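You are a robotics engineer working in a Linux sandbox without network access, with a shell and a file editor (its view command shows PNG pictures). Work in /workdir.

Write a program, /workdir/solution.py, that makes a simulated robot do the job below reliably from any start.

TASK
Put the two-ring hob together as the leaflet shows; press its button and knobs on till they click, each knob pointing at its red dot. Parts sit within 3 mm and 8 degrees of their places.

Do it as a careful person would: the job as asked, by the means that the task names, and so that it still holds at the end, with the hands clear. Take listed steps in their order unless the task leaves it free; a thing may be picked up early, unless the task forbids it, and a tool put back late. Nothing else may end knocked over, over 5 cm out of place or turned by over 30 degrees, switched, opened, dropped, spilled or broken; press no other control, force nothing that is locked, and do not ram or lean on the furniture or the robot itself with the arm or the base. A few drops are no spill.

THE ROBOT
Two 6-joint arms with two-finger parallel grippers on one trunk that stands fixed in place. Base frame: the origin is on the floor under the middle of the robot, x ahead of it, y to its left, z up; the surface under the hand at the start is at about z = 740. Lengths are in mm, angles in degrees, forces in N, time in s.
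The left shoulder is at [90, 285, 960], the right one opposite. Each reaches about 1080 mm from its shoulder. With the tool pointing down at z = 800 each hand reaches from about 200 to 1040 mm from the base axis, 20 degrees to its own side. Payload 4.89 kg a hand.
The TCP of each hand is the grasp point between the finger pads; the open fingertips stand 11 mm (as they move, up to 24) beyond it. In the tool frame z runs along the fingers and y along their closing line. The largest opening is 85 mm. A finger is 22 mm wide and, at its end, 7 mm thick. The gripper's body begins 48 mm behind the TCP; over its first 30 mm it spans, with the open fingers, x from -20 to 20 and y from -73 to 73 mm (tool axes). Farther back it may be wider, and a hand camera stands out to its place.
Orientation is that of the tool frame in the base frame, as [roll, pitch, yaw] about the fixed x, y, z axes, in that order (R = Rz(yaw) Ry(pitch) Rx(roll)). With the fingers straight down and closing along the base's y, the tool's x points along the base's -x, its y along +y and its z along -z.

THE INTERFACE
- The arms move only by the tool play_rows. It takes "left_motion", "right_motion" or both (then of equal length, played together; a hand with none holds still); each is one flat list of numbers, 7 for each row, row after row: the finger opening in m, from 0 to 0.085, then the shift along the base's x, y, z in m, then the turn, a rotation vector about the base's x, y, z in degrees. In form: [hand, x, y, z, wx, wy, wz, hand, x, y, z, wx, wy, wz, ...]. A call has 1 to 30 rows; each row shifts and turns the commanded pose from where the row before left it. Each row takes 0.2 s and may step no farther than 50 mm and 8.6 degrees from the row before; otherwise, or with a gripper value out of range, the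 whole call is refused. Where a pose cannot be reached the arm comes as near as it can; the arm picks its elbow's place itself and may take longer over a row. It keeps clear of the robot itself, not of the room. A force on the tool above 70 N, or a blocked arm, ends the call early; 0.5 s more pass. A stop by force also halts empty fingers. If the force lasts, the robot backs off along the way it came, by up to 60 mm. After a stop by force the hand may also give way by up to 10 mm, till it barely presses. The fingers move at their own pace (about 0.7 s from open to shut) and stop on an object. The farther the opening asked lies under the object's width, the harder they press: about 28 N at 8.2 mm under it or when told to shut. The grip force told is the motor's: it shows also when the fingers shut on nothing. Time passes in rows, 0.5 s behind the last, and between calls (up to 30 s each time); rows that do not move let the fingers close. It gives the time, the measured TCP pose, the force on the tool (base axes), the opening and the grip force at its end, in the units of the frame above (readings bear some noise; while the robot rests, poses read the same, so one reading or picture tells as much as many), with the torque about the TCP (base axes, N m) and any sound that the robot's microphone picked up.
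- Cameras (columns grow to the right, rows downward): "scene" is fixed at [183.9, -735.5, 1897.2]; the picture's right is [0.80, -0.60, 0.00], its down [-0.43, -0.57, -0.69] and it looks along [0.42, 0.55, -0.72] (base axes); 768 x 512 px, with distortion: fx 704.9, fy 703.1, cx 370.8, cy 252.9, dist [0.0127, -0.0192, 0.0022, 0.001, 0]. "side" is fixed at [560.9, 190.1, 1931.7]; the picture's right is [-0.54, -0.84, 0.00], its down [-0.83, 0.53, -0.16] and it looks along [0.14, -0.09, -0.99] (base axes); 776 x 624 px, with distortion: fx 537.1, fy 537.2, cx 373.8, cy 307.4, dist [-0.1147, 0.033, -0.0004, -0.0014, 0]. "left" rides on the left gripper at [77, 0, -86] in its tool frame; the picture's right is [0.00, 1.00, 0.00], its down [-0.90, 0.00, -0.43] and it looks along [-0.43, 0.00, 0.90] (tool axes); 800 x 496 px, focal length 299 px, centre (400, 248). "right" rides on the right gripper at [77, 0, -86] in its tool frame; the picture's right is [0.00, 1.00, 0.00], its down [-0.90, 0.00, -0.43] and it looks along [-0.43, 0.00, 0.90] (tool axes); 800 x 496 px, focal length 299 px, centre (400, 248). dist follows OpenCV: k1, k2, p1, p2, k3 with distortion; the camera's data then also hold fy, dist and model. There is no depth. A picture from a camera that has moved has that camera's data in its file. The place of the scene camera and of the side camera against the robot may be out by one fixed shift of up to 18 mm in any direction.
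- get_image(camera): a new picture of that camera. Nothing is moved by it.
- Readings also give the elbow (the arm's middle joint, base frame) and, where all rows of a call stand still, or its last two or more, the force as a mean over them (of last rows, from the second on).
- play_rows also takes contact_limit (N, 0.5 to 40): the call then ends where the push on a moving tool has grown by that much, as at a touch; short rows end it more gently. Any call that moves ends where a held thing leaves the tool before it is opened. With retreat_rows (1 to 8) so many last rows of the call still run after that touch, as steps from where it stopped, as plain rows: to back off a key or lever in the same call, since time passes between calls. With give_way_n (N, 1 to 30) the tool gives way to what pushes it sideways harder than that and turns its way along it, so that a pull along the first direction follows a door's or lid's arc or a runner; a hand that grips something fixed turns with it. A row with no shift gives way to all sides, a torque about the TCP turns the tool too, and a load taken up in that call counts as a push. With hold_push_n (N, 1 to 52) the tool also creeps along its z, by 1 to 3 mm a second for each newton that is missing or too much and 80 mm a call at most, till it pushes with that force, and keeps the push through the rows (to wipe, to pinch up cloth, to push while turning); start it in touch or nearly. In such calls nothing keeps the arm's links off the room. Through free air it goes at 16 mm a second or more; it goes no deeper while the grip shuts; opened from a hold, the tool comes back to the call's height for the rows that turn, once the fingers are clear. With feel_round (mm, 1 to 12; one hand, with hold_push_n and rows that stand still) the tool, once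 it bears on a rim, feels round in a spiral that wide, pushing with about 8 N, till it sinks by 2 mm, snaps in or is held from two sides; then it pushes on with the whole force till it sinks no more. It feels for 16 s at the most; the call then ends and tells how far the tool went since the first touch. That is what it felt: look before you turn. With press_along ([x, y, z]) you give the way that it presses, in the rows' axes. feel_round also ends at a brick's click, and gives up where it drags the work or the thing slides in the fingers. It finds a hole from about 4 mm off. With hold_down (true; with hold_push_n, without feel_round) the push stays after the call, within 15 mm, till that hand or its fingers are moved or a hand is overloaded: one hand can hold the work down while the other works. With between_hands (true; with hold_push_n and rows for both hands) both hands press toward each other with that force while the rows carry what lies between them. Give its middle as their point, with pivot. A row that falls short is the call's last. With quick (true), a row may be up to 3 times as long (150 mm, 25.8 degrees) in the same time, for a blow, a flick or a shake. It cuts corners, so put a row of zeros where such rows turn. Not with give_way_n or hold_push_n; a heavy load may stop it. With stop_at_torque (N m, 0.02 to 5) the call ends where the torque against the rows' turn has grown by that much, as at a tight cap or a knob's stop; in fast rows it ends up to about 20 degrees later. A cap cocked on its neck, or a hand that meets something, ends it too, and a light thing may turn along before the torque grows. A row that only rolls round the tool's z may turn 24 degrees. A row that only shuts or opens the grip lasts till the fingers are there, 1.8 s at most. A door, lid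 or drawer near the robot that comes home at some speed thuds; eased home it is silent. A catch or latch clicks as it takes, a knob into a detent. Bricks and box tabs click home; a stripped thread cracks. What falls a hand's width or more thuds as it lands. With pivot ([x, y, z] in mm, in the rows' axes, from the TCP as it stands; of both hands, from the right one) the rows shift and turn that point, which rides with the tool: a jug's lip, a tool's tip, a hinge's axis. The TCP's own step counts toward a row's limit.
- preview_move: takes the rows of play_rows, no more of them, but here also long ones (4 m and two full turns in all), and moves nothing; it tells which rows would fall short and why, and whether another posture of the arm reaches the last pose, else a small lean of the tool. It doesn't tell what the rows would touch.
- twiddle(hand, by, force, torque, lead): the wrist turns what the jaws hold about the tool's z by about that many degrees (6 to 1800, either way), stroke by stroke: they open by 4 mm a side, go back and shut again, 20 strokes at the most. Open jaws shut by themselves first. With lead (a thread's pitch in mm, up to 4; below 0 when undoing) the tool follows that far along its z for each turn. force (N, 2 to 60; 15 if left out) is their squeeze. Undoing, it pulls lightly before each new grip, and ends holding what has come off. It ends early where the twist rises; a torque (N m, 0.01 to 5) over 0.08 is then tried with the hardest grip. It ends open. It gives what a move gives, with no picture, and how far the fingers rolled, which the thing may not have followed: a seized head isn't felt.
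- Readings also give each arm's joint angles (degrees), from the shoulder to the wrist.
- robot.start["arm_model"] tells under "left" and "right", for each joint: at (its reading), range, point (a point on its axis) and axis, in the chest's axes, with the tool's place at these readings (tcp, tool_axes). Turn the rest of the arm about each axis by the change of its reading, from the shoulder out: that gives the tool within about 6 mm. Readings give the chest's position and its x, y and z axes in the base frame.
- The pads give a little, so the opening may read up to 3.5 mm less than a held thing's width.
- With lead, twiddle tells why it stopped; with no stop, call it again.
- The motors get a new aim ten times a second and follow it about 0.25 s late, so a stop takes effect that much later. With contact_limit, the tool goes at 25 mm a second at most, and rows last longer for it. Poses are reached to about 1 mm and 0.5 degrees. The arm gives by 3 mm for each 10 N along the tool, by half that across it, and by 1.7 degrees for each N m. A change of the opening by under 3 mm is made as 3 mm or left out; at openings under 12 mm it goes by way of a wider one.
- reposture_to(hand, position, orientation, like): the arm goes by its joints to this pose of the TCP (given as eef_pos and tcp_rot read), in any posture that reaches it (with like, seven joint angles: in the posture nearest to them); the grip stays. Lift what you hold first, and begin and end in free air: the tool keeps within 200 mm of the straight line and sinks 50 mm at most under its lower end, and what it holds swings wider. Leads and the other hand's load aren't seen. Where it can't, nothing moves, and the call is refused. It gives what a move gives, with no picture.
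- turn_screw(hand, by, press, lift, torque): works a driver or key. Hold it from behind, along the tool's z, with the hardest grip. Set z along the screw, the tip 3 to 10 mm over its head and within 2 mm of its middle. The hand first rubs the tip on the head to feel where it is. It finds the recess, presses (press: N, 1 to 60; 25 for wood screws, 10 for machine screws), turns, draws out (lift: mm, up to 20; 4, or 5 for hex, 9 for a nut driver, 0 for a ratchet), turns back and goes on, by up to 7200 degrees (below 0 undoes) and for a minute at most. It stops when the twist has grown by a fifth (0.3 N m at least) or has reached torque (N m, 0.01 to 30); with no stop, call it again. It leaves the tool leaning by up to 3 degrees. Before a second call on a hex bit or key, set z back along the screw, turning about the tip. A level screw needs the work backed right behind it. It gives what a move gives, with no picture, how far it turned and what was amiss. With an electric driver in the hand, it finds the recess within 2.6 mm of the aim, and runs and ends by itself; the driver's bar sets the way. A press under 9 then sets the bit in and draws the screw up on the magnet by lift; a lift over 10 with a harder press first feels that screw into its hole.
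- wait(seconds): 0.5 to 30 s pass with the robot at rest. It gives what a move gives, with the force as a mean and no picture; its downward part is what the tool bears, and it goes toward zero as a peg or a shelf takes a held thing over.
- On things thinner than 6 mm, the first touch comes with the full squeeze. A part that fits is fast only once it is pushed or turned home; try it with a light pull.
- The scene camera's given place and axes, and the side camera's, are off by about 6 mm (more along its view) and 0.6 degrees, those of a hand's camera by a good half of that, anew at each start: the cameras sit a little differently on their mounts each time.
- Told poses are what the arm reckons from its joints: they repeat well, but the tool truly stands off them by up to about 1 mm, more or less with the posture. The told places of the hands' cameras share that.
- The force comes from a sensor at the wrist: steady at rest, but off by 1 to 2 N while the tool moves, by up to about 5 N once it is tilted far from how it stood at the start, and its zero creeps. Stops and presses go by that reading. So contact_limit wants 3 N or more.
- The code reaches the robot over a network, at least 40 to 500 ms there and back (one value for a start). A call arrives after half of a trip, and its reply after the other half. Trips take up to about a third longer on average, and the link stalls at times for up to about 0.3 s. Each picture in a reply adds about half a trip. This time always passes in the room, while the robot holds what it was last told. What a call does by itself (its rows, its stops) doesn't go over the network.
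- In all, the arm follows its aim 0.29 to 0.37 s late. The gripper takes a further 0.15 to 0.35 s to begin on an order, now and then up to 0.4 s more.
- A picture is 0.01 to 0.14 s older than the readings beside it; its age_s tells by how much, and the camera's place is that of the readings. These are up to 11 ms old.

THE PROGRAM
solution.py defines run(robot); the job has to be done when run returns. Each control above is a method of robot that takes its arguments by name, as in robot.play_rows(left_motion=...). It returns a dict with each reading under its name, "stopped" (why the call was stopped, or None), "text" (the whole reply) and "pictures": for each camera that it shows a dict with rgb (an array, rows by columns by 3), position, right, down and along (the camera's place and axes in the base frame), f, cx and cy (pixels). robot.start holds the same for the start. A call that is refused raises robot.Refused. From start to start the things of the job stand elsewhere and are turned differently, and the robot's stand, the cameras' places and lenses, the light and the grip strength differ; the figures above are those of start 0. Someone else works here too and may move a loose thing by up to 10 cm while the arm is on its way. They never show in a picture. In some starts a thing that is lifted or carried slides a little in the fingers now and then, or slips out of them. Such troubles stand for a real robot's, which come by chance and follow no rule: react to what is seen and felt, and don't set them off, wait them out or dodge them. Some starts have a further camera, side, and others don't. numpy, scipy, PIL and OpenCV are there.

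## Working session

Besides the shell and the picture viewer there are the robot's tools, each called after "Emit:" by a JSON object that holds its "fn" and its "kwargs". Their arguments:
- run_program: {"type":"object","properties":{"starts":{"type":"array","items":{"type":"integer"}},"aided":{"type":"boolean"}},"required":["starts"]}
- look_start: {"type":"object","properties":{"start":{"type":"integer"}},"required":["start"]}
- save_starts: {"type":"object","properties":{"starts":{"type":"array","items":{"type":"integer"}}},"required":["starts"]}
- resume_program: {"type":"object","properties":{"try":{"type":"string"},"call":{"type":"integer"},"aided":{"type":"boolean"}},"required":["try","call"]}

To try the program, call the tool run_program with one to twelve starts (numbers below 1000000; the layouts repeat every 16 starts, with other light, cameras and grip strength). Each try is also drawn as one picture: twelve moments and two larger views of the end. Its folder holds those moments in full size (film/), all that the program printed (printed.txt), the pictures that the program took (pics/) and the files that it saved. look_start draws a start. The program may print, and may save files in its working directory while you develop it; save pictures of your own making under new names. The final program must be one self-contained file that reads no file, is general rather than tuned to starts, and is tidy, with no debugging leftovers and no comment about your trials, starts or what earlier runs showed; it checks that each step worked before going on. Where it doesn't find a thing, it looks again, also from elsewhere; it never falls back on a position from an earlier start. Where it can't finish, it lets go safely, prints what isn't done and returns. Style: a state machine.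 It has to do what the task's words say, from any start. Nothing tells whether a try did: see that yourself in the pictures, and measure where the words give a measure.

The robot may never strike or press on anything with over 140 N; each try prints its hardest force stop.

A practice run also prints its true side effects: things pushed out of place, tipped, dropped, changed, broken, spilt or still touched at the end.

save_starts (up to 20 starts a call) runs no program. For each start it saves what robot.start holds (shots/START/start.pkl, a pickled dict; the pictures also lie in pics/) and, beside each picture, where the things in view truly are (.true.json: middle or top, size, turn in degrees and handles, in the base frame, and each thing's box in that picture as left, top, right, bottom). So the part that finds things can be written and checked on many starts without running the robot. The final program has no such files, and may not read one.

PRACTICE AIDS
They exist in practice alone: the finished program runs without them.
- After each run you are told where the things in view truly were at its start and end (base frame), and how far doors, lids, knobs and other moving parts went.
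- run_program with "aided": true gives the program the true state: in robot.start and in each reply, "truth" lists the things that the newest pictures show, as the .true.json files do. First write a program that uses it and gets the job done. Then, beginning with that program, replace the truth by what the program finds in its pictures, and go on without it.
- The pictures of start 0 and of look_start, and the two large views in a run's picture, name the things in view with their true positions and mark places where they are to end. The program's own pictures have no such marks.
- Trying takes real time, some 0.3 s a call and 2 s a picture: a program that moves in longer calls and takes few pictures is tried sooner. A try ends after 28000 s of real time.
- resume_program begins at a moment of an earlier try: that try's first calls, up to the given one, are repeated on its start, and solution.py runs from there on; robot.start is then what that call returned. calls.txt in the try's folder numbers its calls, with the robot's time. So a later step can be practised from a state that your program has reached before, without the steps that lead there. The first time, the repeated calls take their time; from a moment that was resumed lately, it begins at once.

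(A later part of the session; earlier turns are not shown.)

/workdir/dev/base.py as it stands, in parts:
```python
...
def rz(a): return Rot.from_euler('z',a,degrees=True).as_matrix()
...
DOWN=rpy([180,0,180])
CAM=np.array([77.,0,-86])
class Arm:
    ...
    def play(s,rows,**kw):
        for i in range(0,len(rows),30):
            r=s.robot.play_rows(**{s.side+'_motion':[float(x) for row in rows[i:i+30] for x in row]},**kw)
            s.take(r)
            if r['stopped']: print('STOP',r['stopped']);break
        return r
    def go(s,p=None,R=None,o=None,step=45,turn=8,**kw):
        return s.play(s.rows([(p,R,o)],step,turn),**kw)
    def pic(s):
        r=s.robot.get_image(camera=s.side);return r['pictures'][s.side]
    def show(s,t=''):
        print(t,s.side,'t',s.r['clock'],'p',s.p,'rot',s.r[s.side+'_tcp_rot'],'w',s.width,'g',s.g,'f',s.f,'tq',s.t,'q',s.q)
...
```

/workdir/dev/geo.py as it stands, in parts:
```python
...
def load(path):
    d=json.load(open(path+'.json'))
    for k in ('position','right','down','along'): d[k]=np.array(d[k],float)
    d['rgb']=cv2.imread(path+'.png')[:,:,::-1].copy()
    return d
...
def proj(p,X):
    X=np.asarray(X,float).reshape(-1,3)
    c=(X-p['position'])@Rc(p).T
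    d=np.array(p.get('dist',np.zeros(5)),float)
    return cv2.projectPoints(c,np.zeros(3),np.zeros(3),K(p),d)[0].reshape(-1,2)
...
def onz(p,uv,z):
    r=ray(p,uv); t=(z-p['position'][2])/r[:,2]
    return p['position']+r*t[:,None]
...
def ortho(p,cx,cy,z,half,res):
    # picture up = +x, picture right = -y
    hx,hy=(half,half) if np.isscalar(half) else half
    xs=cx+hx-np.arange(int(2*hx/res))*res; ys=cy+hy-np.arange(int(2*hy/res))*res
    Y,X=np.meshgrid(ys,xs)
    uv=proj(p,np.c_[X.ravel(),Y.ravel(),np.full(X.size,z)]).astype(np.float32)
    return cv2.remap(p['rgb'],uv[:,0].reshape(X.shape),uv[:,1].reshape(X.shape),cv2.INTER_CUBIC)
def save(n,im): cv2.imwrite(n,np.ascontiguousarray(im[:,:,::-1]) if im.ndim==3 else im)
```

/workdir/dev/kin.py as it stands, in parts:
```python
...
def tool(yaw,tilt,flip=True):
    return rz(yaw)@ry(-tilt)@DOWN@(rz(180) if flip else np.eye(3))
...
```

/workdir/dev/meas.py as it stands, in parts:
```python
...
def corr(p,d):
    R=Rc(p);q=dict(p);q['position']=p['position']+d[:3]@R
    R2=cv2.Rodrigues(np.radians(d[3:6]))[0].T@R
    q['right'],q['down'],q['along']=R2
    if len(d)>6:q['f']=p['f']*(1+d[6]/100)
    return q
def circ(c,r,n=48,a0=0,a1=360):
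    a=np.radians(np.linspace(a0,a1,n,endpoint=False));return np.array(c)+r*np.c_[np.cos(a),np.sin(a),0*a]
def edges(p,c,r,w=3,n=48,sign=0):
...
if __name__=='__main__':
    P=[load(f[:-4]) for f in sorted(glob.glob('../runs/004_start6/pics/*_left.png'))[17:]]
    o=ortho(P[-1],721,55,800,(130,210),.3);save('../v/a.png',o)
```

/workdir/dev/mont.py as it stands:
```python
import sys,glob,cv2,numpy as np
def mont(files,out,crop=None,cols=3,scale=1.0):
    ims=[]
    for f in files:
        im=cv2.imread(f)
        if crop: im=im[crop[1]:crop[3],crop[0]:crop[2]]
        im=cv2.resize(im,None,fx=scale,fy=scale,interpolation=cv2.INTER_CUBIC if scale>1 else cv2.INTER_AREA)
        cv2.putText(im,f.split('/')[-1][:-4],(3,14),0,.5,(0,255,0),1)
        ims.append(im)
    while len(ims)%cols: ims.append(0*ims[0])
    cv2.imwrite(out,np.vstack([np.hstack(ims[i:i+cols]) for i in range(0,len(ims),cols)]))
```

View /workdir/v/a.png

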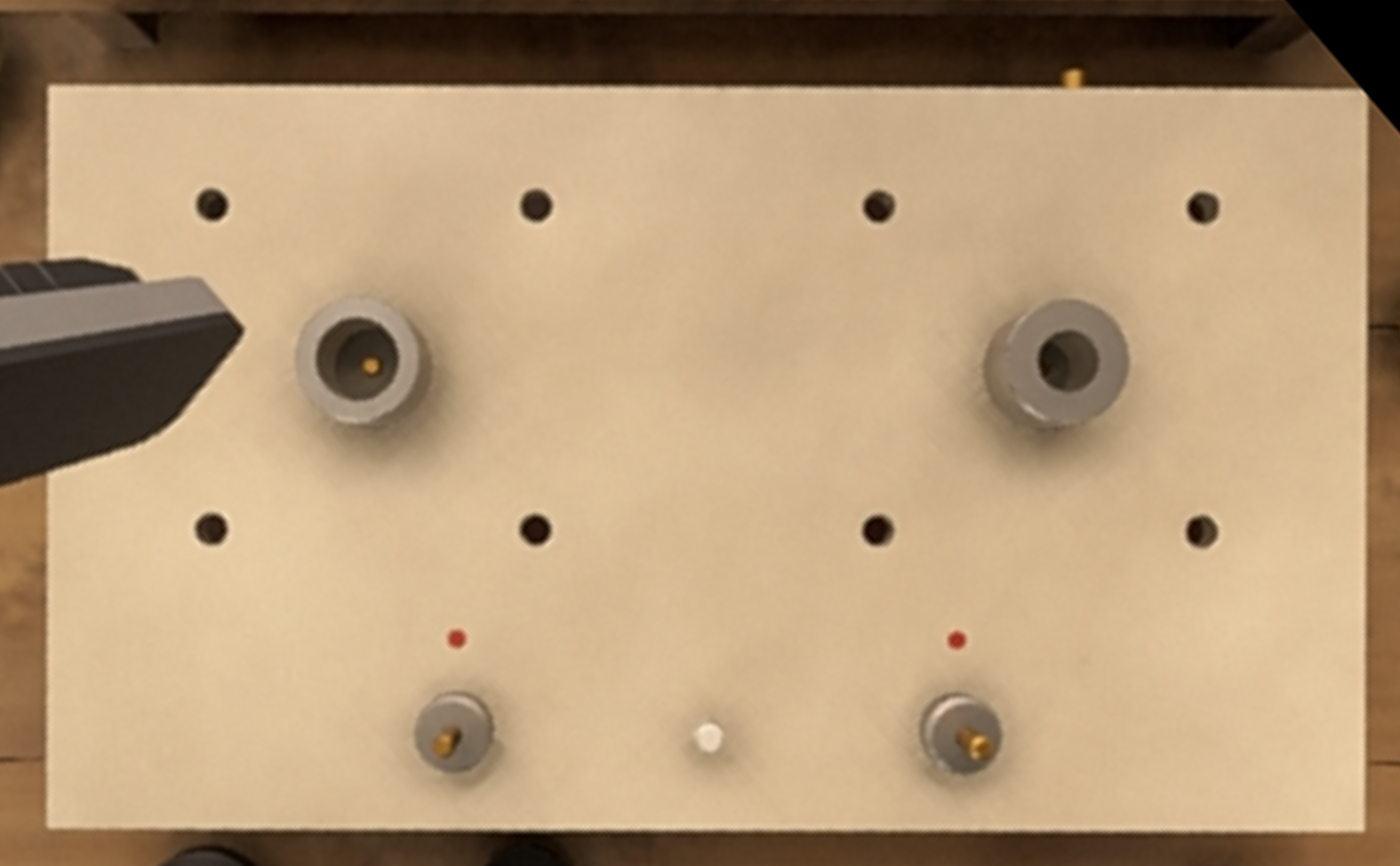

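```bash
cd /workdir/dev; cat > m2.py <<'E'
from meas import *
P=[load(f[:-4]) for f in sorted(glob.glob('../runs/004_start6/pics/*_left.png'))[17:]]
k=1/1.042
def px(u,v): 
    return onz(P[-1],proj(P[-1],[[721+130-v*.3,55+210-u*.3,800]]),812)[0]
F={}
for i,(u,v) in enumerate([(212,205),(536,205),(878,206),(1203,207),(211,529),(535,529),(877,530),(1202,531)]): F['h%d'%i]=[*px(u,v),4.6]
F['dL']=[*px(457,638),2.7];F['dR']=[*px(957,640),2.7]
c=np.mean([F['h%d'%i][:3] for i in range(4,6)]+[F['h0'][:3],F['h1'][:3]],0);F['pLi']=[c[0],c[1],831,11.3];F['pLo']=[c[0],c[1],831,16.8]
c=np.mean([F['h%d'%i][:3] for i in (2,3,6,7)],0);F['pRi']=[c[0],c[1],831,8.3];F['pRo']=[c[0],c[1],831,16.8]
F['bL']=[F['dL'][0]-27,F['dL'][1],820,10];F['bR']=[F['dR'][0]-27,F['dR'][1],820,10]
F['sL']=[F['dL'][0]-27,F['dL'][1],832,3]
F['sR']=[F['dR'][0]-27,F['dR'][1],832,3]
F['ig']=[F['dR'][0]-27,(F['dR'][1]+F['dL'][1])/2,822,3.3]
names=list(F);x=np.r_[np.zeros(6),np.ravel([F[n] for n in names])]
def vis(u): return (u[:,0]>10)&(u[:,0]<790)&(u[:,1]>10)&((u[:,1]<290)|((abs(u[:,0]-400)<100)&(u[:,1]<450)))
for it,w in enumerate((4,4,3,2,1.5,1.5)):
    obs=[]
    for i,p in enumerate(P):
        q=corr(p,x[:6])
        for j,n in enumerate(names):
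            if it<2 and n[0] not in 'hd': continue
            f=x[6+4*j:10+4*j]
            if vis(proj(q,circ(f[:3],f[3]))).all():
                e,m=edges(q,f[:3],f[3],w,32);p['g']=q['g'];obs.append((i,j,e))
    x0=x.copy()
    def res(x):
        Q=[corr(p,x[:6]) for p in P];out=[x[:3]/3.5,x[3:6]/.35,(x-x0)[6:]*.01]
        for i,j,e in obs:
            f=x[6+4*j:10+4*j];X=onz(Q[i],e,f[2]);d=np.linalg.norm(f[:3]-Q[i]['position'])
            out.append((np.linalg.norm(X[:,:2]-f[:2],axis=1)-f[3])*299/d)
        return np.concatenate(out)
    r=least_squares(res,x,loss='soft_l1',f_scale=.3,max_nfev=15);x=r.x;print(np.median(abs(r.fun)),x[:6])
o=x[6:38].reshape(8,4).mean(0);print(o)
for j,n in enumerate(names): print(n,x[6+4*j:10+4*j]-[*o[:3],0],sum(1 for a in obs if a[1]==j))
ims=[]
for p in P[:6]:
    q=corr(p,x[:6]);im=cv2.resize(p['rgb'],None,fx=3,fy=3,interpolation=cv2.INTER_CUBIC)
    for j,n in enumerate(names):
        f=x[6+4*j:10+4*j]
        for u in proj(q,circ(f[:3],f[3],16)): 
            if abs(u).max()<2000: cv2.circle(im,tuple(np.round((u+.5)*3-.5).astype(int)),1,(0,0,255),-1)
    ims.append(im[300:950,900:1700])
save('../v/a.png',np.vstack([np.hstack([ims[1],ims[2]]),np.hstack([ims[3],ims[5]])]))
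E
time python3 m2.py
```

```text
0.16983371939116018 [ 0.87  0.29  1.64 -0.15  0.2  -0.2 ]
0.17862949494991526 [ 1.06  0.33  1.65 -0.16  0.2  -0.19]
0.29272301447493654 [ 2.21  0.52  1.72 -0.1   0.17 -0.15]
0.26237618043294075 [ 2.45  0.25  1.77 -0.16  0.17 -0.13]
0.25746761241005733 [ 2.35  0.3   1.84 -0.18  0.17 -0.13]
0.2457075689045457 [ 2.18  0.38  1.85 -0.18  0.16 -0.15]
[735.86  52.91 810.2    4.61]
h0 [ 46.62 142.34   0.2    4.65] 5
h1 [46.73 49.22 -0.1   4.58] 4
h2 [ 46.56 -49.25  -0.11   4.56] 5
h3 [  46.44 -142.43   -0.15    4.52] 5
h4 [-46.33 142.45   0.18   4.7 ] 4
h5 [-46.45  49.31   0.05   4.65] 5
h6 [-46.73 -49.1    0.08   4.61] 6
h7 [ -46.84 -142.53   -0.15    4.59] 5
dL [-77.85  71.99   0.59   2.62] 3
dR [-77.91 -72.14   0.15   2.53] 4
pLi [ 0.02 95.87 20.31 11.15] 5
pLo [ 0.34 96.05 22.35 15.94] 5
pRi [ -0.44 -95.14  21.     8.18] 5
pRo [ -0.31 -95.74  17.76  16.88] 5
bL [-103.93   71.93    7.13   10.79] 3
bR [-104.07  -72.58    7.79    9.42] 3
sL [-103.56   72.03   21.75    2.8 ] 3
sR [-104.08  -74.23   20.08    3.11] 3
ig [-103.55    0.25   11.22    3.83] 5
real	0m23.843s
user	0m27.981s
sys	0m1.019s
```

View /workdir/v/a.png

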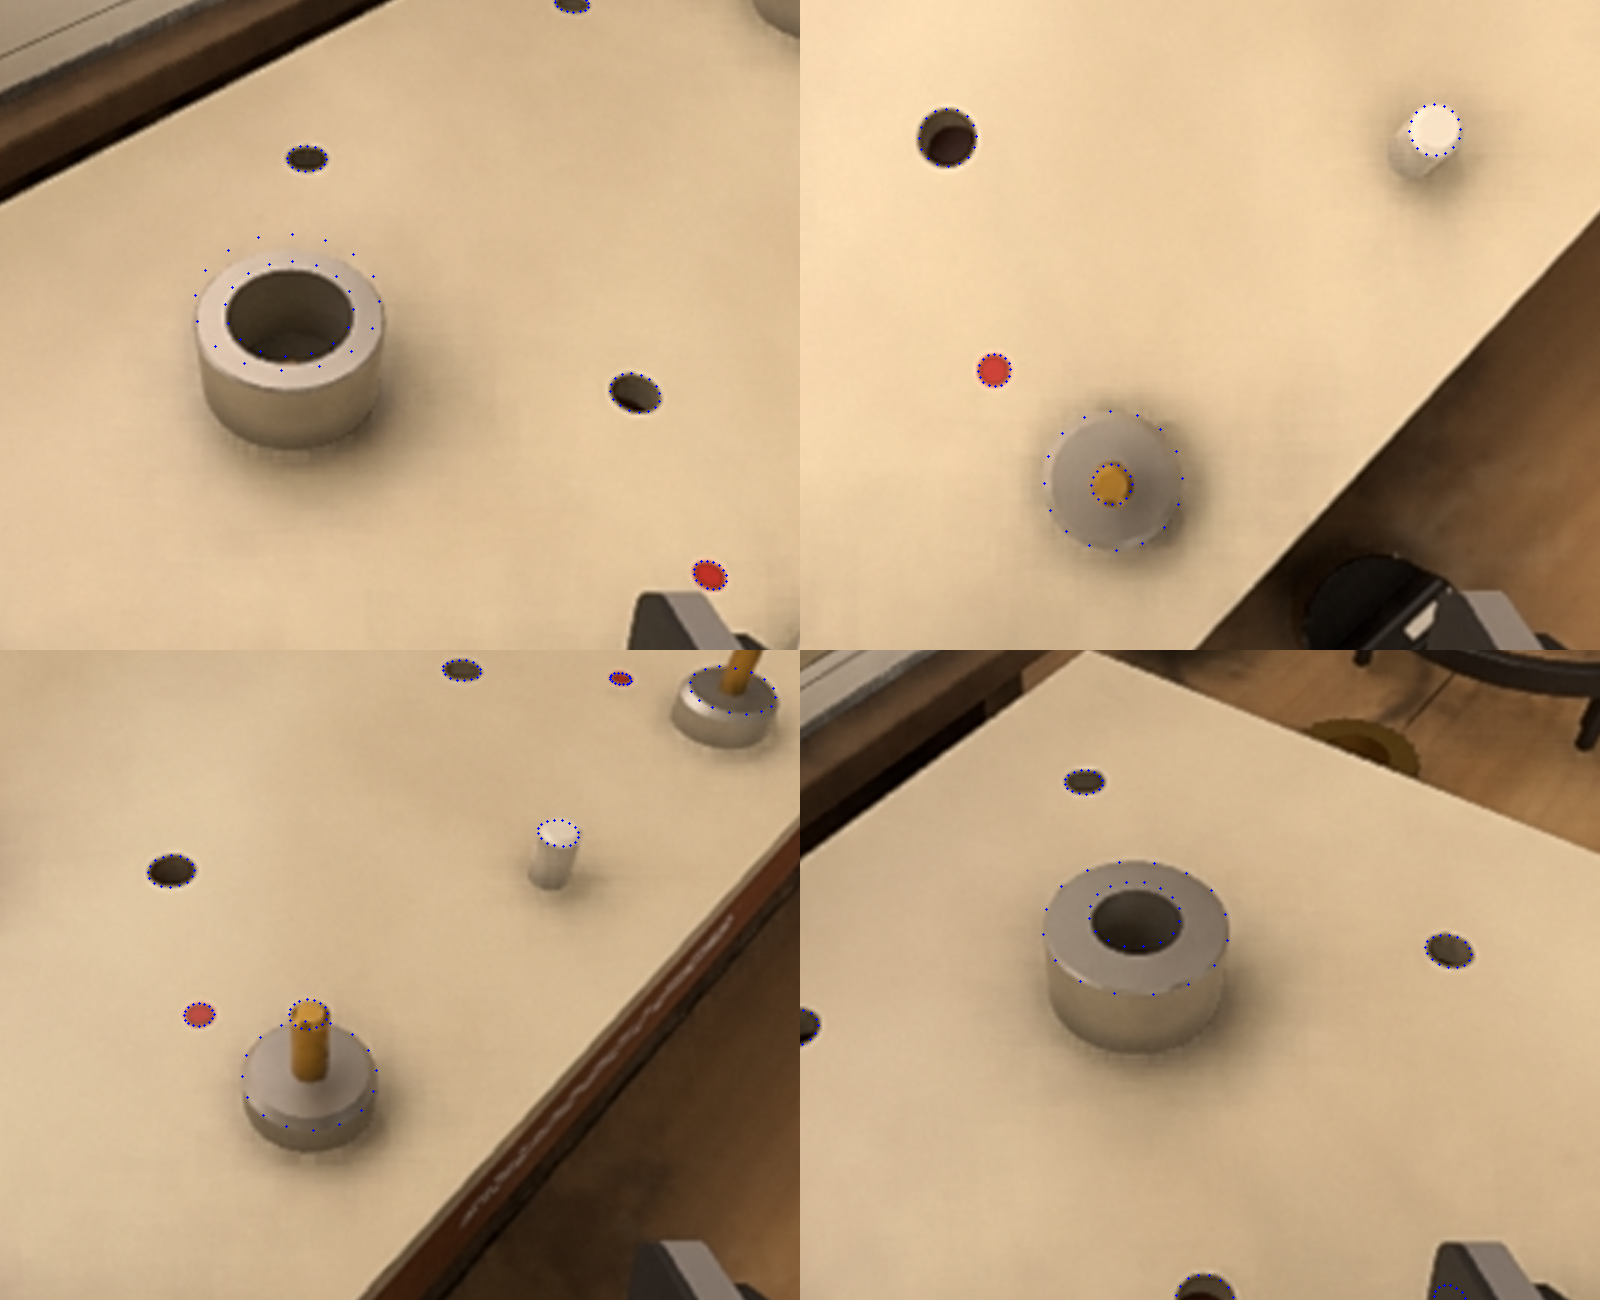

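```bash
cd /workdir
cat > solution.py <<'E'
import sys; sys.path.insert(0,'/workdir/dev')
from kin import *
np.set_printoptions(precision=2,suppress=True,linewidth=200)
def run(robot):
    L=Arm(robot,'left');R=Arm(robot,'right')
    R.go([450,-500,1050])
    L.go([540,330,850])
    for w in (85,70,58,46,34,20,8):
        L.go([540,330,772],DOWN,w);L.play([[w/1000,0,0,0,0,0,0]]*3)
        r=L.go([540,330,742],step=3,contact_limit=4);L.show('touch %d'%w)
        p=L.pic();print(L.R.T@(p['position']-L.p),L.R.T@p['along'])
    print(r['text'][:400])
    L.go([540,330,800])
    for d in ([.3,0,0],[.3,0,0],[.3,0,0],[0,.5,0],[0,.5,0],[0,-1,0],[0,0,0],[0,0,0],[2,0,0],[0,0,-2],[0,0,0]):
        p=L.p;L.play([[.008,*(np.array(d)/1000),0,0,0]]);print(d,L.p-p,L.r['left_tcp_rot'])
    L.go([600,300,900],rz(150)@DOWN,85)
    ext=lambda w:11+np.sqrt(57.05**2-(w/2-5)**2)-43.5
    for c,w,z0 in [((855,315),46,752),((659,355),56,746),((555,225),46,745),((478,142),40,742),((565,113),34,743),((516,38),20,744),((604,486),42,745)]:
        az=np.degrees(np.arctan2(c[1]-420,c[0]-60))-10
        T=tool(az,0);p=np.array([*c,z0+ext(w)])
        L.go(p+[0,0,100],T,w+16);L.go(p+[0,0,0],step=15);L.go(o=0);L.show('grip');L.pic()
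        f0=robot.wait(seconds=.5)['left_contact_force']
        L.go(p+[0,0,60],step=20);f1=robot.wait(seconds=.5)['left_contact_force'];print('load',f1)
        L.go([700,200,1000]);L.go([780,100,1000],tool(-30,90))
        T2=rz(45)@DOWN;c2=L.p+L.R[:,2]*22
        R.go([520,-200,1150],T2)
        R.go(c2+[0,0,150]-T2@CAM-[10,10,0],T2);R.pic()
        L.go([780,100,1000],tool(-30,122));R.pic()
        R.go([520,-200,1150],T2)
        L.go([700,200,1000],T);L.go(p+[0,0,100]);L.go(p+[0,0,1],step=15);L.go(o=w+16);L.go(p+[0,0,100]);print('empty',robot.wait(seconds=.5)['left_contact_force'])
E
```

```text
(no output)
```

Emit:
{"fn": "run_program", "kwargs": {"starts": [6]}}

```text
start 6: the program ran to its end; ended at 325 s after 190 calls; force stops 2, the hardest at 70 N; side effects: none; picture: runs/005_start6/film.png
truly, at the start (base frame, mm): drip dish middle [604.0, 486.0, 747.0], turned -157.0 degrees; large burner middle [874.0, -266.0, 753.0], turned 31.0 degrees; large flame ring middle [659.0, 355.0, 747.0], turned -110.0 degrees; large burner cap middle [544.0, -234.0, 747.0], turned -58.0 degrees; pan support middle [805.0, 452.0, 775.0], turned -87.0 degrees; knob collar middle [478.0, 142.0, 744.0], turned 0.0 degrees; drip dish middle [592.0, -353.0, 747.0], turned -177.0 degrees; small burner middle [855.0, 315.0, 753.0], turned 100.0 degrees; small flame ring middle [763.0, -216.0, 747.0], turned -9.0 degrees; small burner cap middle [555.0, 225.0, 747.0], turned 25.0 degrees; pan support middle [748.0, -337.0, 775.0], turned -91.0 degrees; knob collar middle [550.0, -135.0, 744.0], turned -19.0 degrees; gas knob middle [565.0, 113.0, 754.0], turned 176.0 degrees; gas knob middle [523.0, -46.0, 754.0], turned 149.0 degrees; igniter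 button middle [516.0, 38.0, 748.0], turned 30.0 degrees; two-ring hob middle [721.0, 55.0, 786.0], turned -90.0 degrees
truly, at the end (base frame, mm): drip dish middle [616.0, 481.0, 747.0], turned -173.0 degrees; large burner middle [874.0, -266.0, 753.0], turned 31.0 degrees; large flame ring middle [661.0, 354.0, 747.0], turned -110.0 degrees; large burner cap middle [544.0, -234.0, 747.0], turned -58.0 degrees; pan support middle [805.0, 452.0, 775.0], turned -87.0 degrees; knob collar middle [479.0, 141.0, 744.0], turned -1.0 degrees; drip dish middle [592.0, -353.0, 747.0], turned -177.0 degrees; small burner middle [850.0, 300.0, 754.0], turned 100.0 degrees; small flame ring middle [763.0, -216.0, 747.0], turned -9.0 degrees; small burner cap middle [555.0, 225.0, 747.0], turned 25.0 degrees; pan support middle [748.0, -337.0, 775.0], turned -91.0 degrees; knob collar middle [550.0, -135.0, 744.0], turned -19.0 degrees; gas knob middle [559.0, 119.0, 754.0], turned -131.0 degrees; gas knob middle [523.0, -46.0, 754.0], turned 149.0 degrees; igniter button middle [516.0, 37.0, 748.0], turned 27.0 degrees; scrap tin middle [770.0, 615.0, 752.0], turned -90.0 degrees
 0.0, 125.9, 150.3, 90.0, -5.4]
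left_elbow: [234.9, 429.2, 1347.0]
right_eef_pos: [449.9, -499.6, 1049.6]
right_tcp_rot: [-180.0, 0.0, 180.0]
right_contact_force: [
[0.3, 0, 0] [ 0.2  0.1 -0.1] [-180.0, 0.0, 179.9]
[0.3, 0, 0] [ 1.1 -0.2  0. ] [-180.0, 0.0, 179.9]
[0.3, 0, 0] [0. 0. 0.] [-180.0, 0.0, 179.9]
[0, 0.5, 0] [0. 0. 0.] [-180.0, 0.0, 179.9]
[0, 0.5, 0] [ 0.1  1.2 -0.2] [-180.0, 0.0, 179.9]
[0, -1, 0] [-0.2 -1.2  0. ] [-180.0, 0.0, 179.9]
[0, 0, 0] [0. 0. 0.] [-180.0, 0.0, 179.9]
[0, 0, 0] [0.1 0.  0.1] [-180.0, 0.0, 179.9]
[2, 0, 0] [ 1.7 -0.4 -0.2] [-180.0, 0.0, 179.9]
[0, 0, -2] [ 0.3  0.  -1.9] [-180.0, 0.0, 179.9]
[0, 0, 0] [0. 0. 0.] [-180.0, 0.0, 179.9]
STOP stopped in row 7 (left hand): the force on the tool passed its limit at 70 N (the readings are from after the stop); the commanded pose is now the measured one
grip left t 68.3 p [855.3 308.7 802.5] rot [178.4, -1.0, -18.5] w 0.0 g 24.4 f [-1.5  1.1  0.2] tq [-0.16 -0.22  0.03] q [-2.2, 52.6, 0.0, 63.7, 116.7, 88.2, 159.3]
load [-1.8, -0.6, -0.4]
STOP stopped in row 7 (left hand): the force on the tool passed its limit at 70 N (the readings are from after the stop); the commanded pose is now the measured one
empty [-1.3, 0.6, 0.4]
grip left t 107.2 p [658.5 354.9 765.4] rot [179.7, 0.2, -16.1] w 56.0 g 31.7 f [-0.9  0.3  0.8] tq [-0.03 -0.14  0.03] q [-6.7, 34.3, 0.0, 106.4, 140.4, 89.8, 157.2]
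load [-1.0, 0.2, -0.7]
empty [-0.3, 0.1, 0.3]
grip left t 143.7 p [555.2 225.  766.4] rot [-179.8, -0.1, -31.4] w 45.6 g 31.9 f [ 0.  -0.9  0.6] tq [0.13 0.01 0.04] q [7.0, 27.9, 0.0, 118.7, 146.8, 90.1, 155.6]
load [-0.7, -0.6, 0.0]
empty [-0.4, -0.1, 0.4]
grip left t 180.0 p [477.4 142.5 765. ] rot [179.8, 0.0, -43.6] w 39.2 g 31.8 f [-0.2  0.5  1.2] tq [-0.05 -0.04  0.04] q [18.0, 25.5, 0.0, 123.7, 149.1, 89.8, 154.4]
load [-1.2, -0.5, 0.5]
empty [-1.4, -0.4, 1.6]
grip left t 216.5 p [567.7 113.9 779.4] rot [-179.5, -0.3, -41.2] w 8.8 g 31.9 f [-1.9  6.6 30.7] tq [ 0.07 -0.1   0.03] q [18.2, 31.9, 0.0, 108.2, 140.5, 90.3, 157.0]
load [-0.5, 0.0, 0.7]
empty [-0.8, 0.0, 1.0]
grip left t 254.2 p [515.7  38.3 767.9] rot [179.8, 0.3, -49.9] w 19.5 g 31.7 f [-0.7  0.2  1.3] tq [-0.02 -0.11  0.03] q [26.9, 33.3, 0.0, 107.6, 140.6, 90.0, 157.0]
load [-0.8, 0.1, 1.0]
empty [-0.4, 0.1, 1.2]
grip left t 293.9 p [604.1 485.4 767.1] rot [-179.9, -0.1, -3.0] w 44.0 g 31.9 f [-0.8  0.   1.6] tq [-0.02 -0.06  0.04] q [-21.0, 29.2, 0.0, 116.0, 145.4, 90.0, 156.0]
load [-0.5, -0.3, -0.3]
empty [-0.8, 0.2, 2.6]
```

```bash
cd /workdir/dev; head -22 ../runs/005_start6/printed.txt | cut -c1-230; ls ../runs/005_start6/film; python3 -c "
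from mont import *
f=sorted(glob.glob('../runs/005_start6/pics/*_right.png'))[1:]
print(len(f))
mont(f[2:],'../v/a.png',(290,40,510,260),4,1.8)
f=sorted(glob.glob('../runs/005_start6/pics/*_left.png'))[8:]
mont(f,'../v/b.png',(150,130,650,496),3,1.0)
"
```

```text
STOP stopped in row 9 (left hand): the force on the tool changed by as much as was asked; the commanded pose now lies on the row's line, as far along as the tool got
touch 85 left t 9.7 p [540.3 330.  750.9] rot [180.0, 0.0, 179.9] w 85.1 g 0.4 f [-0.6 -0.5  1.4] tq [ 0.05 -0.06  0.03] q [-5.3, 26.4, 0.0, 126.1, 152.6, 90.0, -5.4]
[ 77.     0.27 -86.3 ] [-0.43  0.    0.9 ]
STOP stopped in row 8 (left hand): the force on the tool changed by as much as was asked; the commanded pose now lies on the row's line, as far along as the tool got
touch 70 left t 15.6 p [540.1 329.6 756.4] rot [180.0, 0.0, 179.9] w 70.4 g 0.3 f [-0.7  0.3  1.6] tq [-0.07 -0.16  0.02] q [-5.3, 25.6, 0.0, 126.1, 151.7, 90.0, -5.4]
[ 77.1    0.67 -86.  ] [-0.43  0.    0.9 ]
STOP stopped in row 7 (left hand): the force on the tool changed by as much as was asked; the commanded pose now lies on the row's line, as far along as the tool got
touch 58 left t 21.3 p [539.9 329.9 759.4] rot [180.0, 0.0, 179.9] w 58.4 g 0.0 f [-1.2 -0.4  1.3] tq [ 0.05 -0.24  0.03] q [-5.3, 25.1, 0.0, 126.0, 151.1, 90.0, -5.4]
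[ 76.8    0.27 -86.3 ] [-0.43  0.    0.9 ]
STOP stopped in row 6 (left hand): the force on the tool changed by as much as was asked; the commanded pose now lies on the row's line, as far along as the tool got
touch 46 left t 27.0 p [539.9 330.  761.7] rot [180.0, 0.0, -179.6] w 46.4 g 0.0 f [-1.   0.3  1.5] tq [-0.03 -0.12  0.02] q [-5.3, 24.8, 0.0, 126.0, 150.7, 90.0, -4.9]
[ 76.8    0.34 -86.3 ] [-0.43  0.    0.9 ]
STOP stopped in row 5 (left hand): the force on the tool changed by as much as was asked; the commanded pose now lies on the row's line, as far along as the tool got
touch 34 left t 32.5 p [540.2 330.3 763.4] rot [-180.0, 0.0, 180.0] w 34.4 g 0.0 f [-0.6 -0.2  0.6] tq [ 0.02 -0.11  0.04] q [-5.3, 24.6, 0.0, 125.9, 150.5, 90.0, -5.4]
[ 77.    0.3 -86.2] [-0.43  0.    0.9 ]
STOP stopped in row 5 (left hand): the force on the tool changed by as much as was asked; the commanded pose now lies on the row's line, as far along as the tool got
touch 20 left t 37.9 p [540.  330.2 764.3] rot [-180.0, 0.0, 179.9] w 20.3 g 0.1 f [-1.2  0.2  1.6] tq [-0.03 -0.15  0.01] q [-5.3, 24.4, 0.0, 125.9, 150.3, 90.0, -5.4]
[ 76.9   -0.03 -86.3 ] [-0.43  0.    0.9 ]
STOP stopped in row 5 (left hand): the force on the tool changed by as much as was asked; the commanded pose now lies on the row's line, as far along as the tool got
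touch 8 left t 43.3 p [540.  330.2 764.4] rot [-180.0, 0.0, 179.9] w 8.8 g 0.2 f [-0.3  0.6  1.1] tq [-0.09 -0.04  0.04] q [-5.3, 24.4, 0.0, 125.9, 150.3, 90.0, -5.4]
[ 77.    -0.13 -86.4 ] [-0.43  0.    0.9 ]
clock: 43.3
00_0s.png
01_18s.png
02_40s.png
03_57s.png
04_78s.png
05_105s.png
06_126s.png
07_159s.png
08_190s.png
09_226s.png
10_283s.png
11_325s.png
14
```

View /workdir/v/a.png

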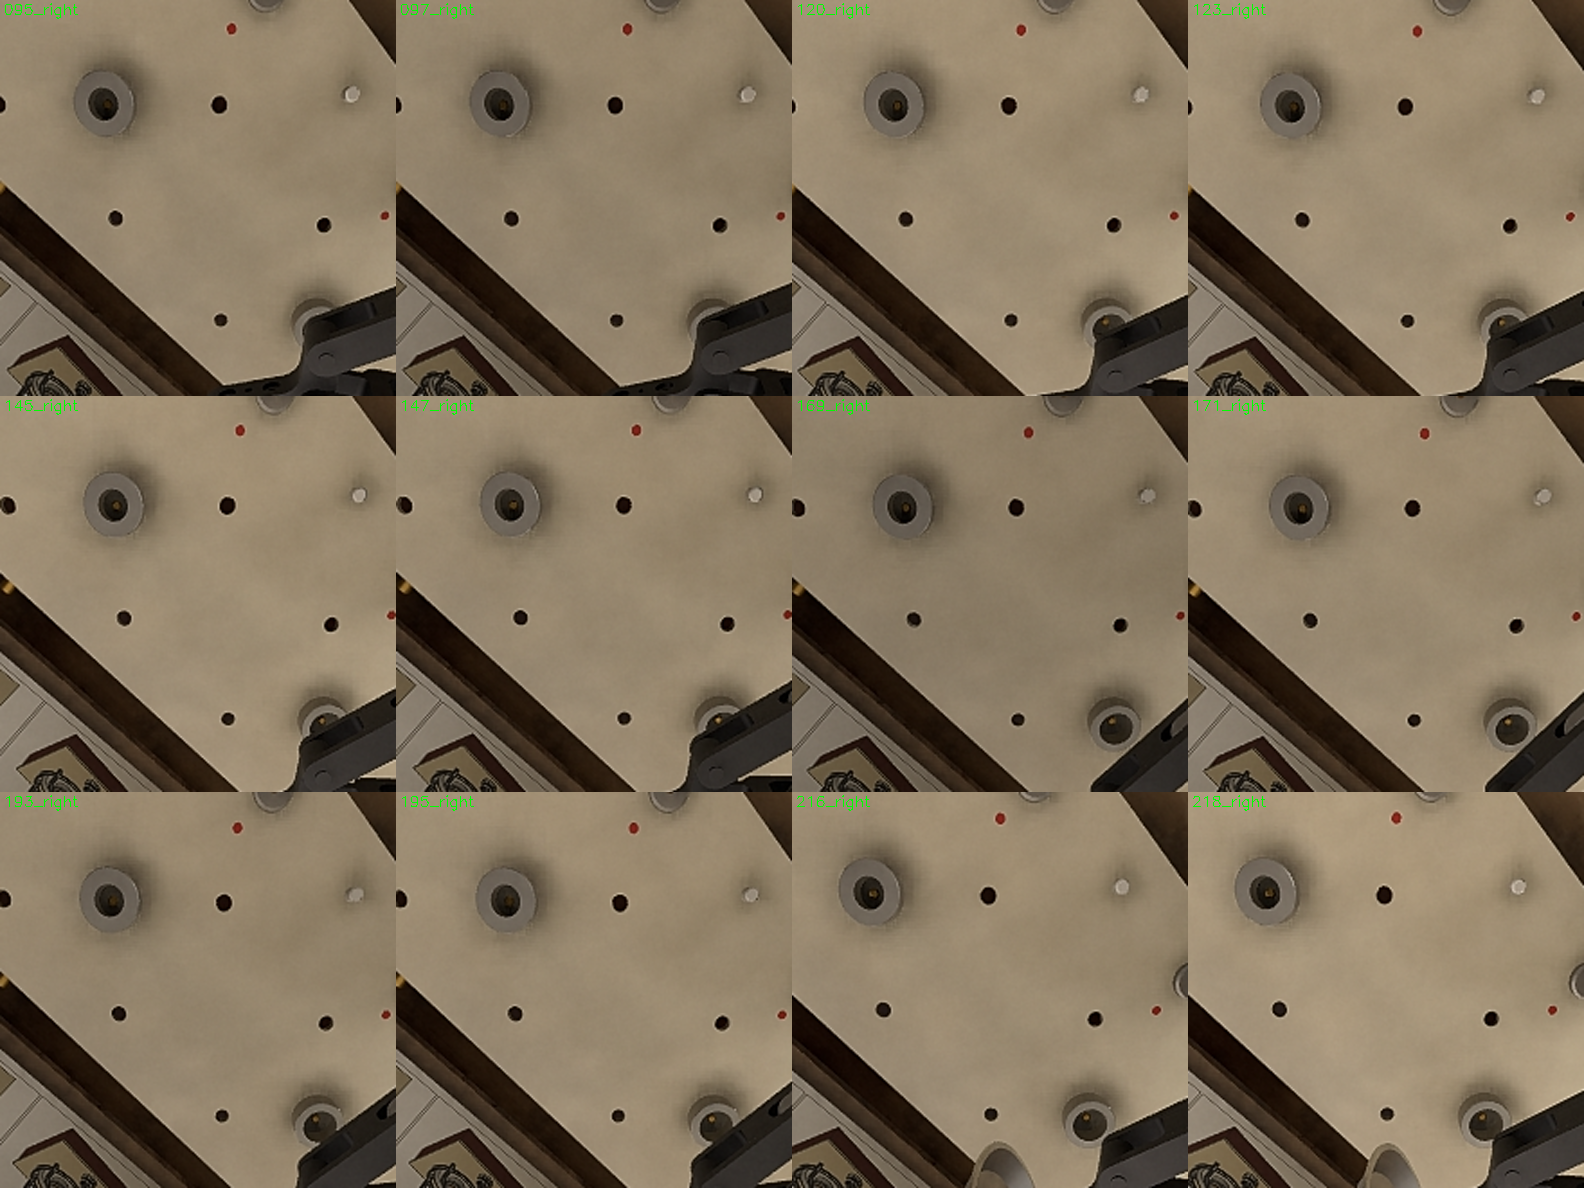

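View /workdir/v/b.png

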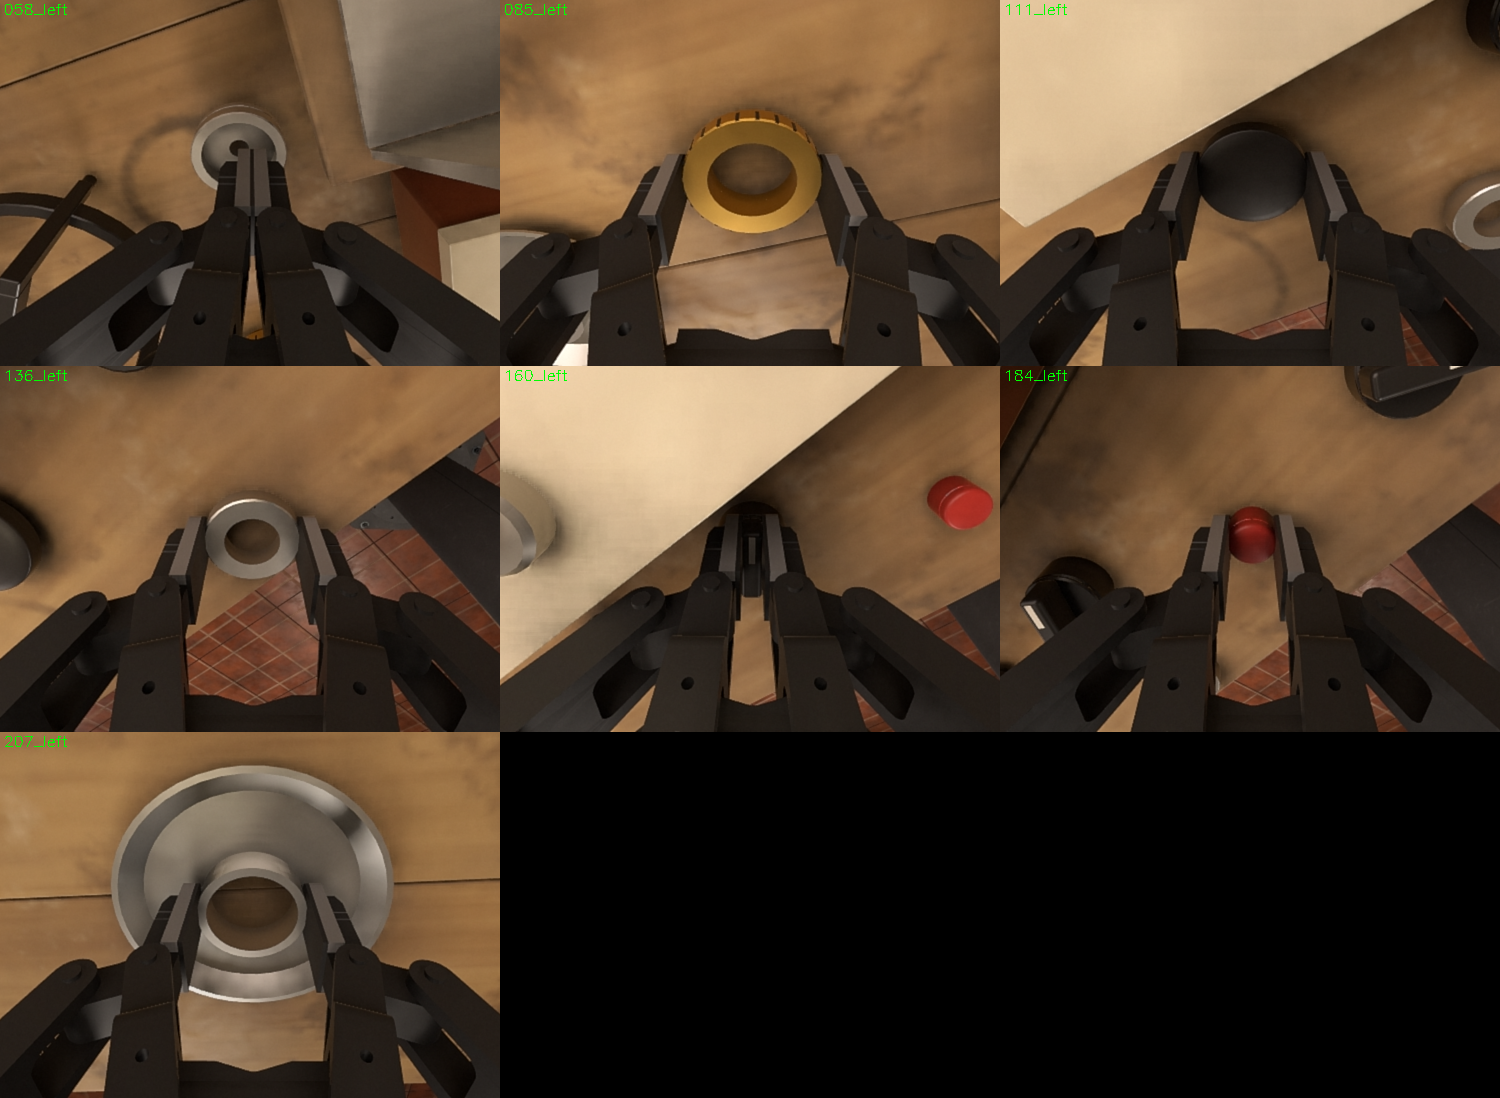

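```bash
cd /workdir/dev; python3 -c "
from meas import *
p=load('../runs/005_start6/pics/058_left')
print(p['position'],onz(p,[(150+238,130+152)],767))
print('stand',onz(p,[(150+328,130+213),(150+280,130+0)],790), 'leaflet foot',onz(p,[(150+372,130+150),(150+355,130+0)],792))
from mont import *
mont(['../runs/005_start6/film/03_57s.png','../runs/005_start6/film/04_78s.png'],'../v/a.png',None,2,1)
"; sed -n 28,45p ../runs/005_start6/calls.txt | tr '\n' ';'
```

```text
[927.5 287.7 890. ] [[858.44 313.56 767.  ]]
stand [[829.5  282.14 790.  ]
 [918.9  278.01 790.  ]] leaflet foot [[856.26 259.56 792.  ]
 [911.68 256.23 792.  ]]
28 41.5 s play_rows;29 43.3 s play_rows;30 43.6 s get_image;31 44.8 s play_rows;32 45.9 s play_rows;33 47.0 s play_rows;34 48.1 s play_rows;35 49.2 s play_rows;36 50.3 s play_rows;37 51.4 s play_rows;38 52.5 s play_rows;39 53.6 s play_rows;40 54.7 s play_rows;41 55.9 s play_rows;42 57.0 s play_rows;43 61.7 s play_rows;44 63.8 s play_rows;45 66.3 s play_rows;
```

View /workdir/v/a.png

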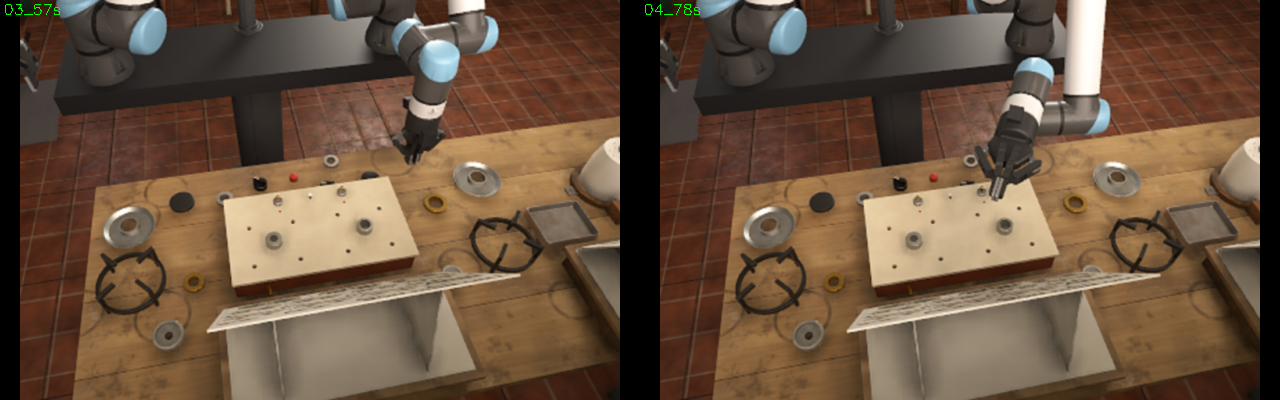

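```bash
cd /workdir/dev
python3 -c "
from geo import *
ims=[]
for s in range(16):
    p=load(f'../shots/{s}/pics/000_side')
    o=ortho(p,820,50,760,(400,700),3.5).copy()
    cv2.putText(o,str(s),(5,20),0,.7,(0,255,0),2)
    ims.append(o)
save('../v/a.png',np.vstack([np.hstack(ims[i:i+4]) for i in range(0,16,4)]))
"
```

```text
(no output)
```

View /workdir/v/a.png

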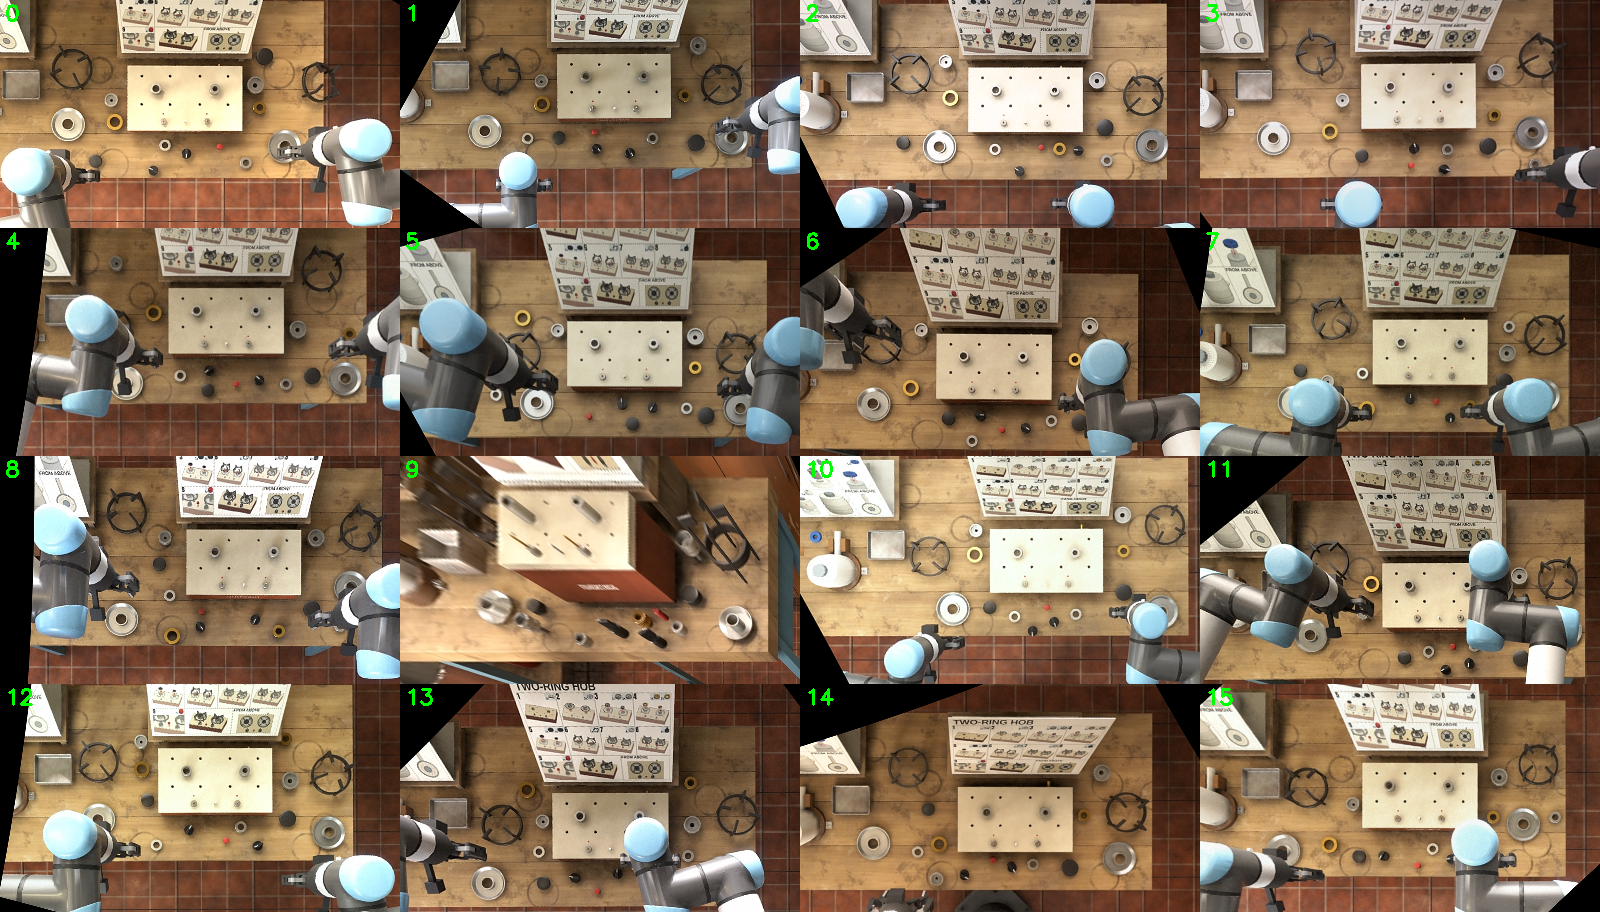

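```bash
cd /workdir/dev; cat > m3.py <<'E'
from meas import *
fs=sorted(glob.glob('../runs/004_start6/pics/*_left.png'))[1:]
P=[corr(load(f[:-4]),np.array([2.2,.35,1.75,-.17,.18,-.17])) for f in fs]
import matplotlib; matplotlib.use('Agg'); import matplotlib.pyplot as plt
fig,ax=plt.subplots(4,2,figsize=(16,13));ax=ax.ravel()
for a,(n,i,c,h,r0) in zip(ax,[('dish',0,(604,486),15,22),('support',2,(805,452),23,69),('sburner',4,(855,315),27,23),('lring',6,(659,355),14,28),('scap',8,(555,225),12,23),('collar',10,(478,142),9,20),('knob',12,(565,113),15,17),('button',14,(516,38),16,10)]):
    p=P[i];c=np.array([*c,740+h],float);c[:2]+=[1,-2]
    for w in (6,3,2):
        e,m=edges(p,c,r0,w);X=onz(p,e,c[2])
        r=least_squares(lambda v:np.linalg.norm(X[:,:2]-v[:2],axis=1)-v[2],[*c[:2],r0],loss='cauchy',f_scale=.2);c[:2]=r.x[:2];r0=r.x[2]
    print(n,c,r0,'cam',p['position']-c)
    rs=np.arange(0,r0*1.3 if n!='dish' else 64,.1);V=[]
    for r in rs:
        u=proj(p,circ(c,r,90));V.append(np.median(map_coordinates(p['rgb'].mean(2),[u[:,1],u[:,0]],order=1)))
    a.plot(rs,V);a.set_title(n);a.grid(which='both');a.minorticks_on()
plt.tight_layout();plt.savefig('../v/a.png',dpi=80)
E
python3 m3.py
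```

```text
Traceback (most recent call last):
  File "/workdir/dev/m3.py", line 4, in <module>
    import matplotlib; matplotlib.use('Agg'); import matplotlib.pyplot as plt
    ^^^^^^^^^^^^^^^^^
ModuleNotFoundError: No module named 'matplotlib'
```

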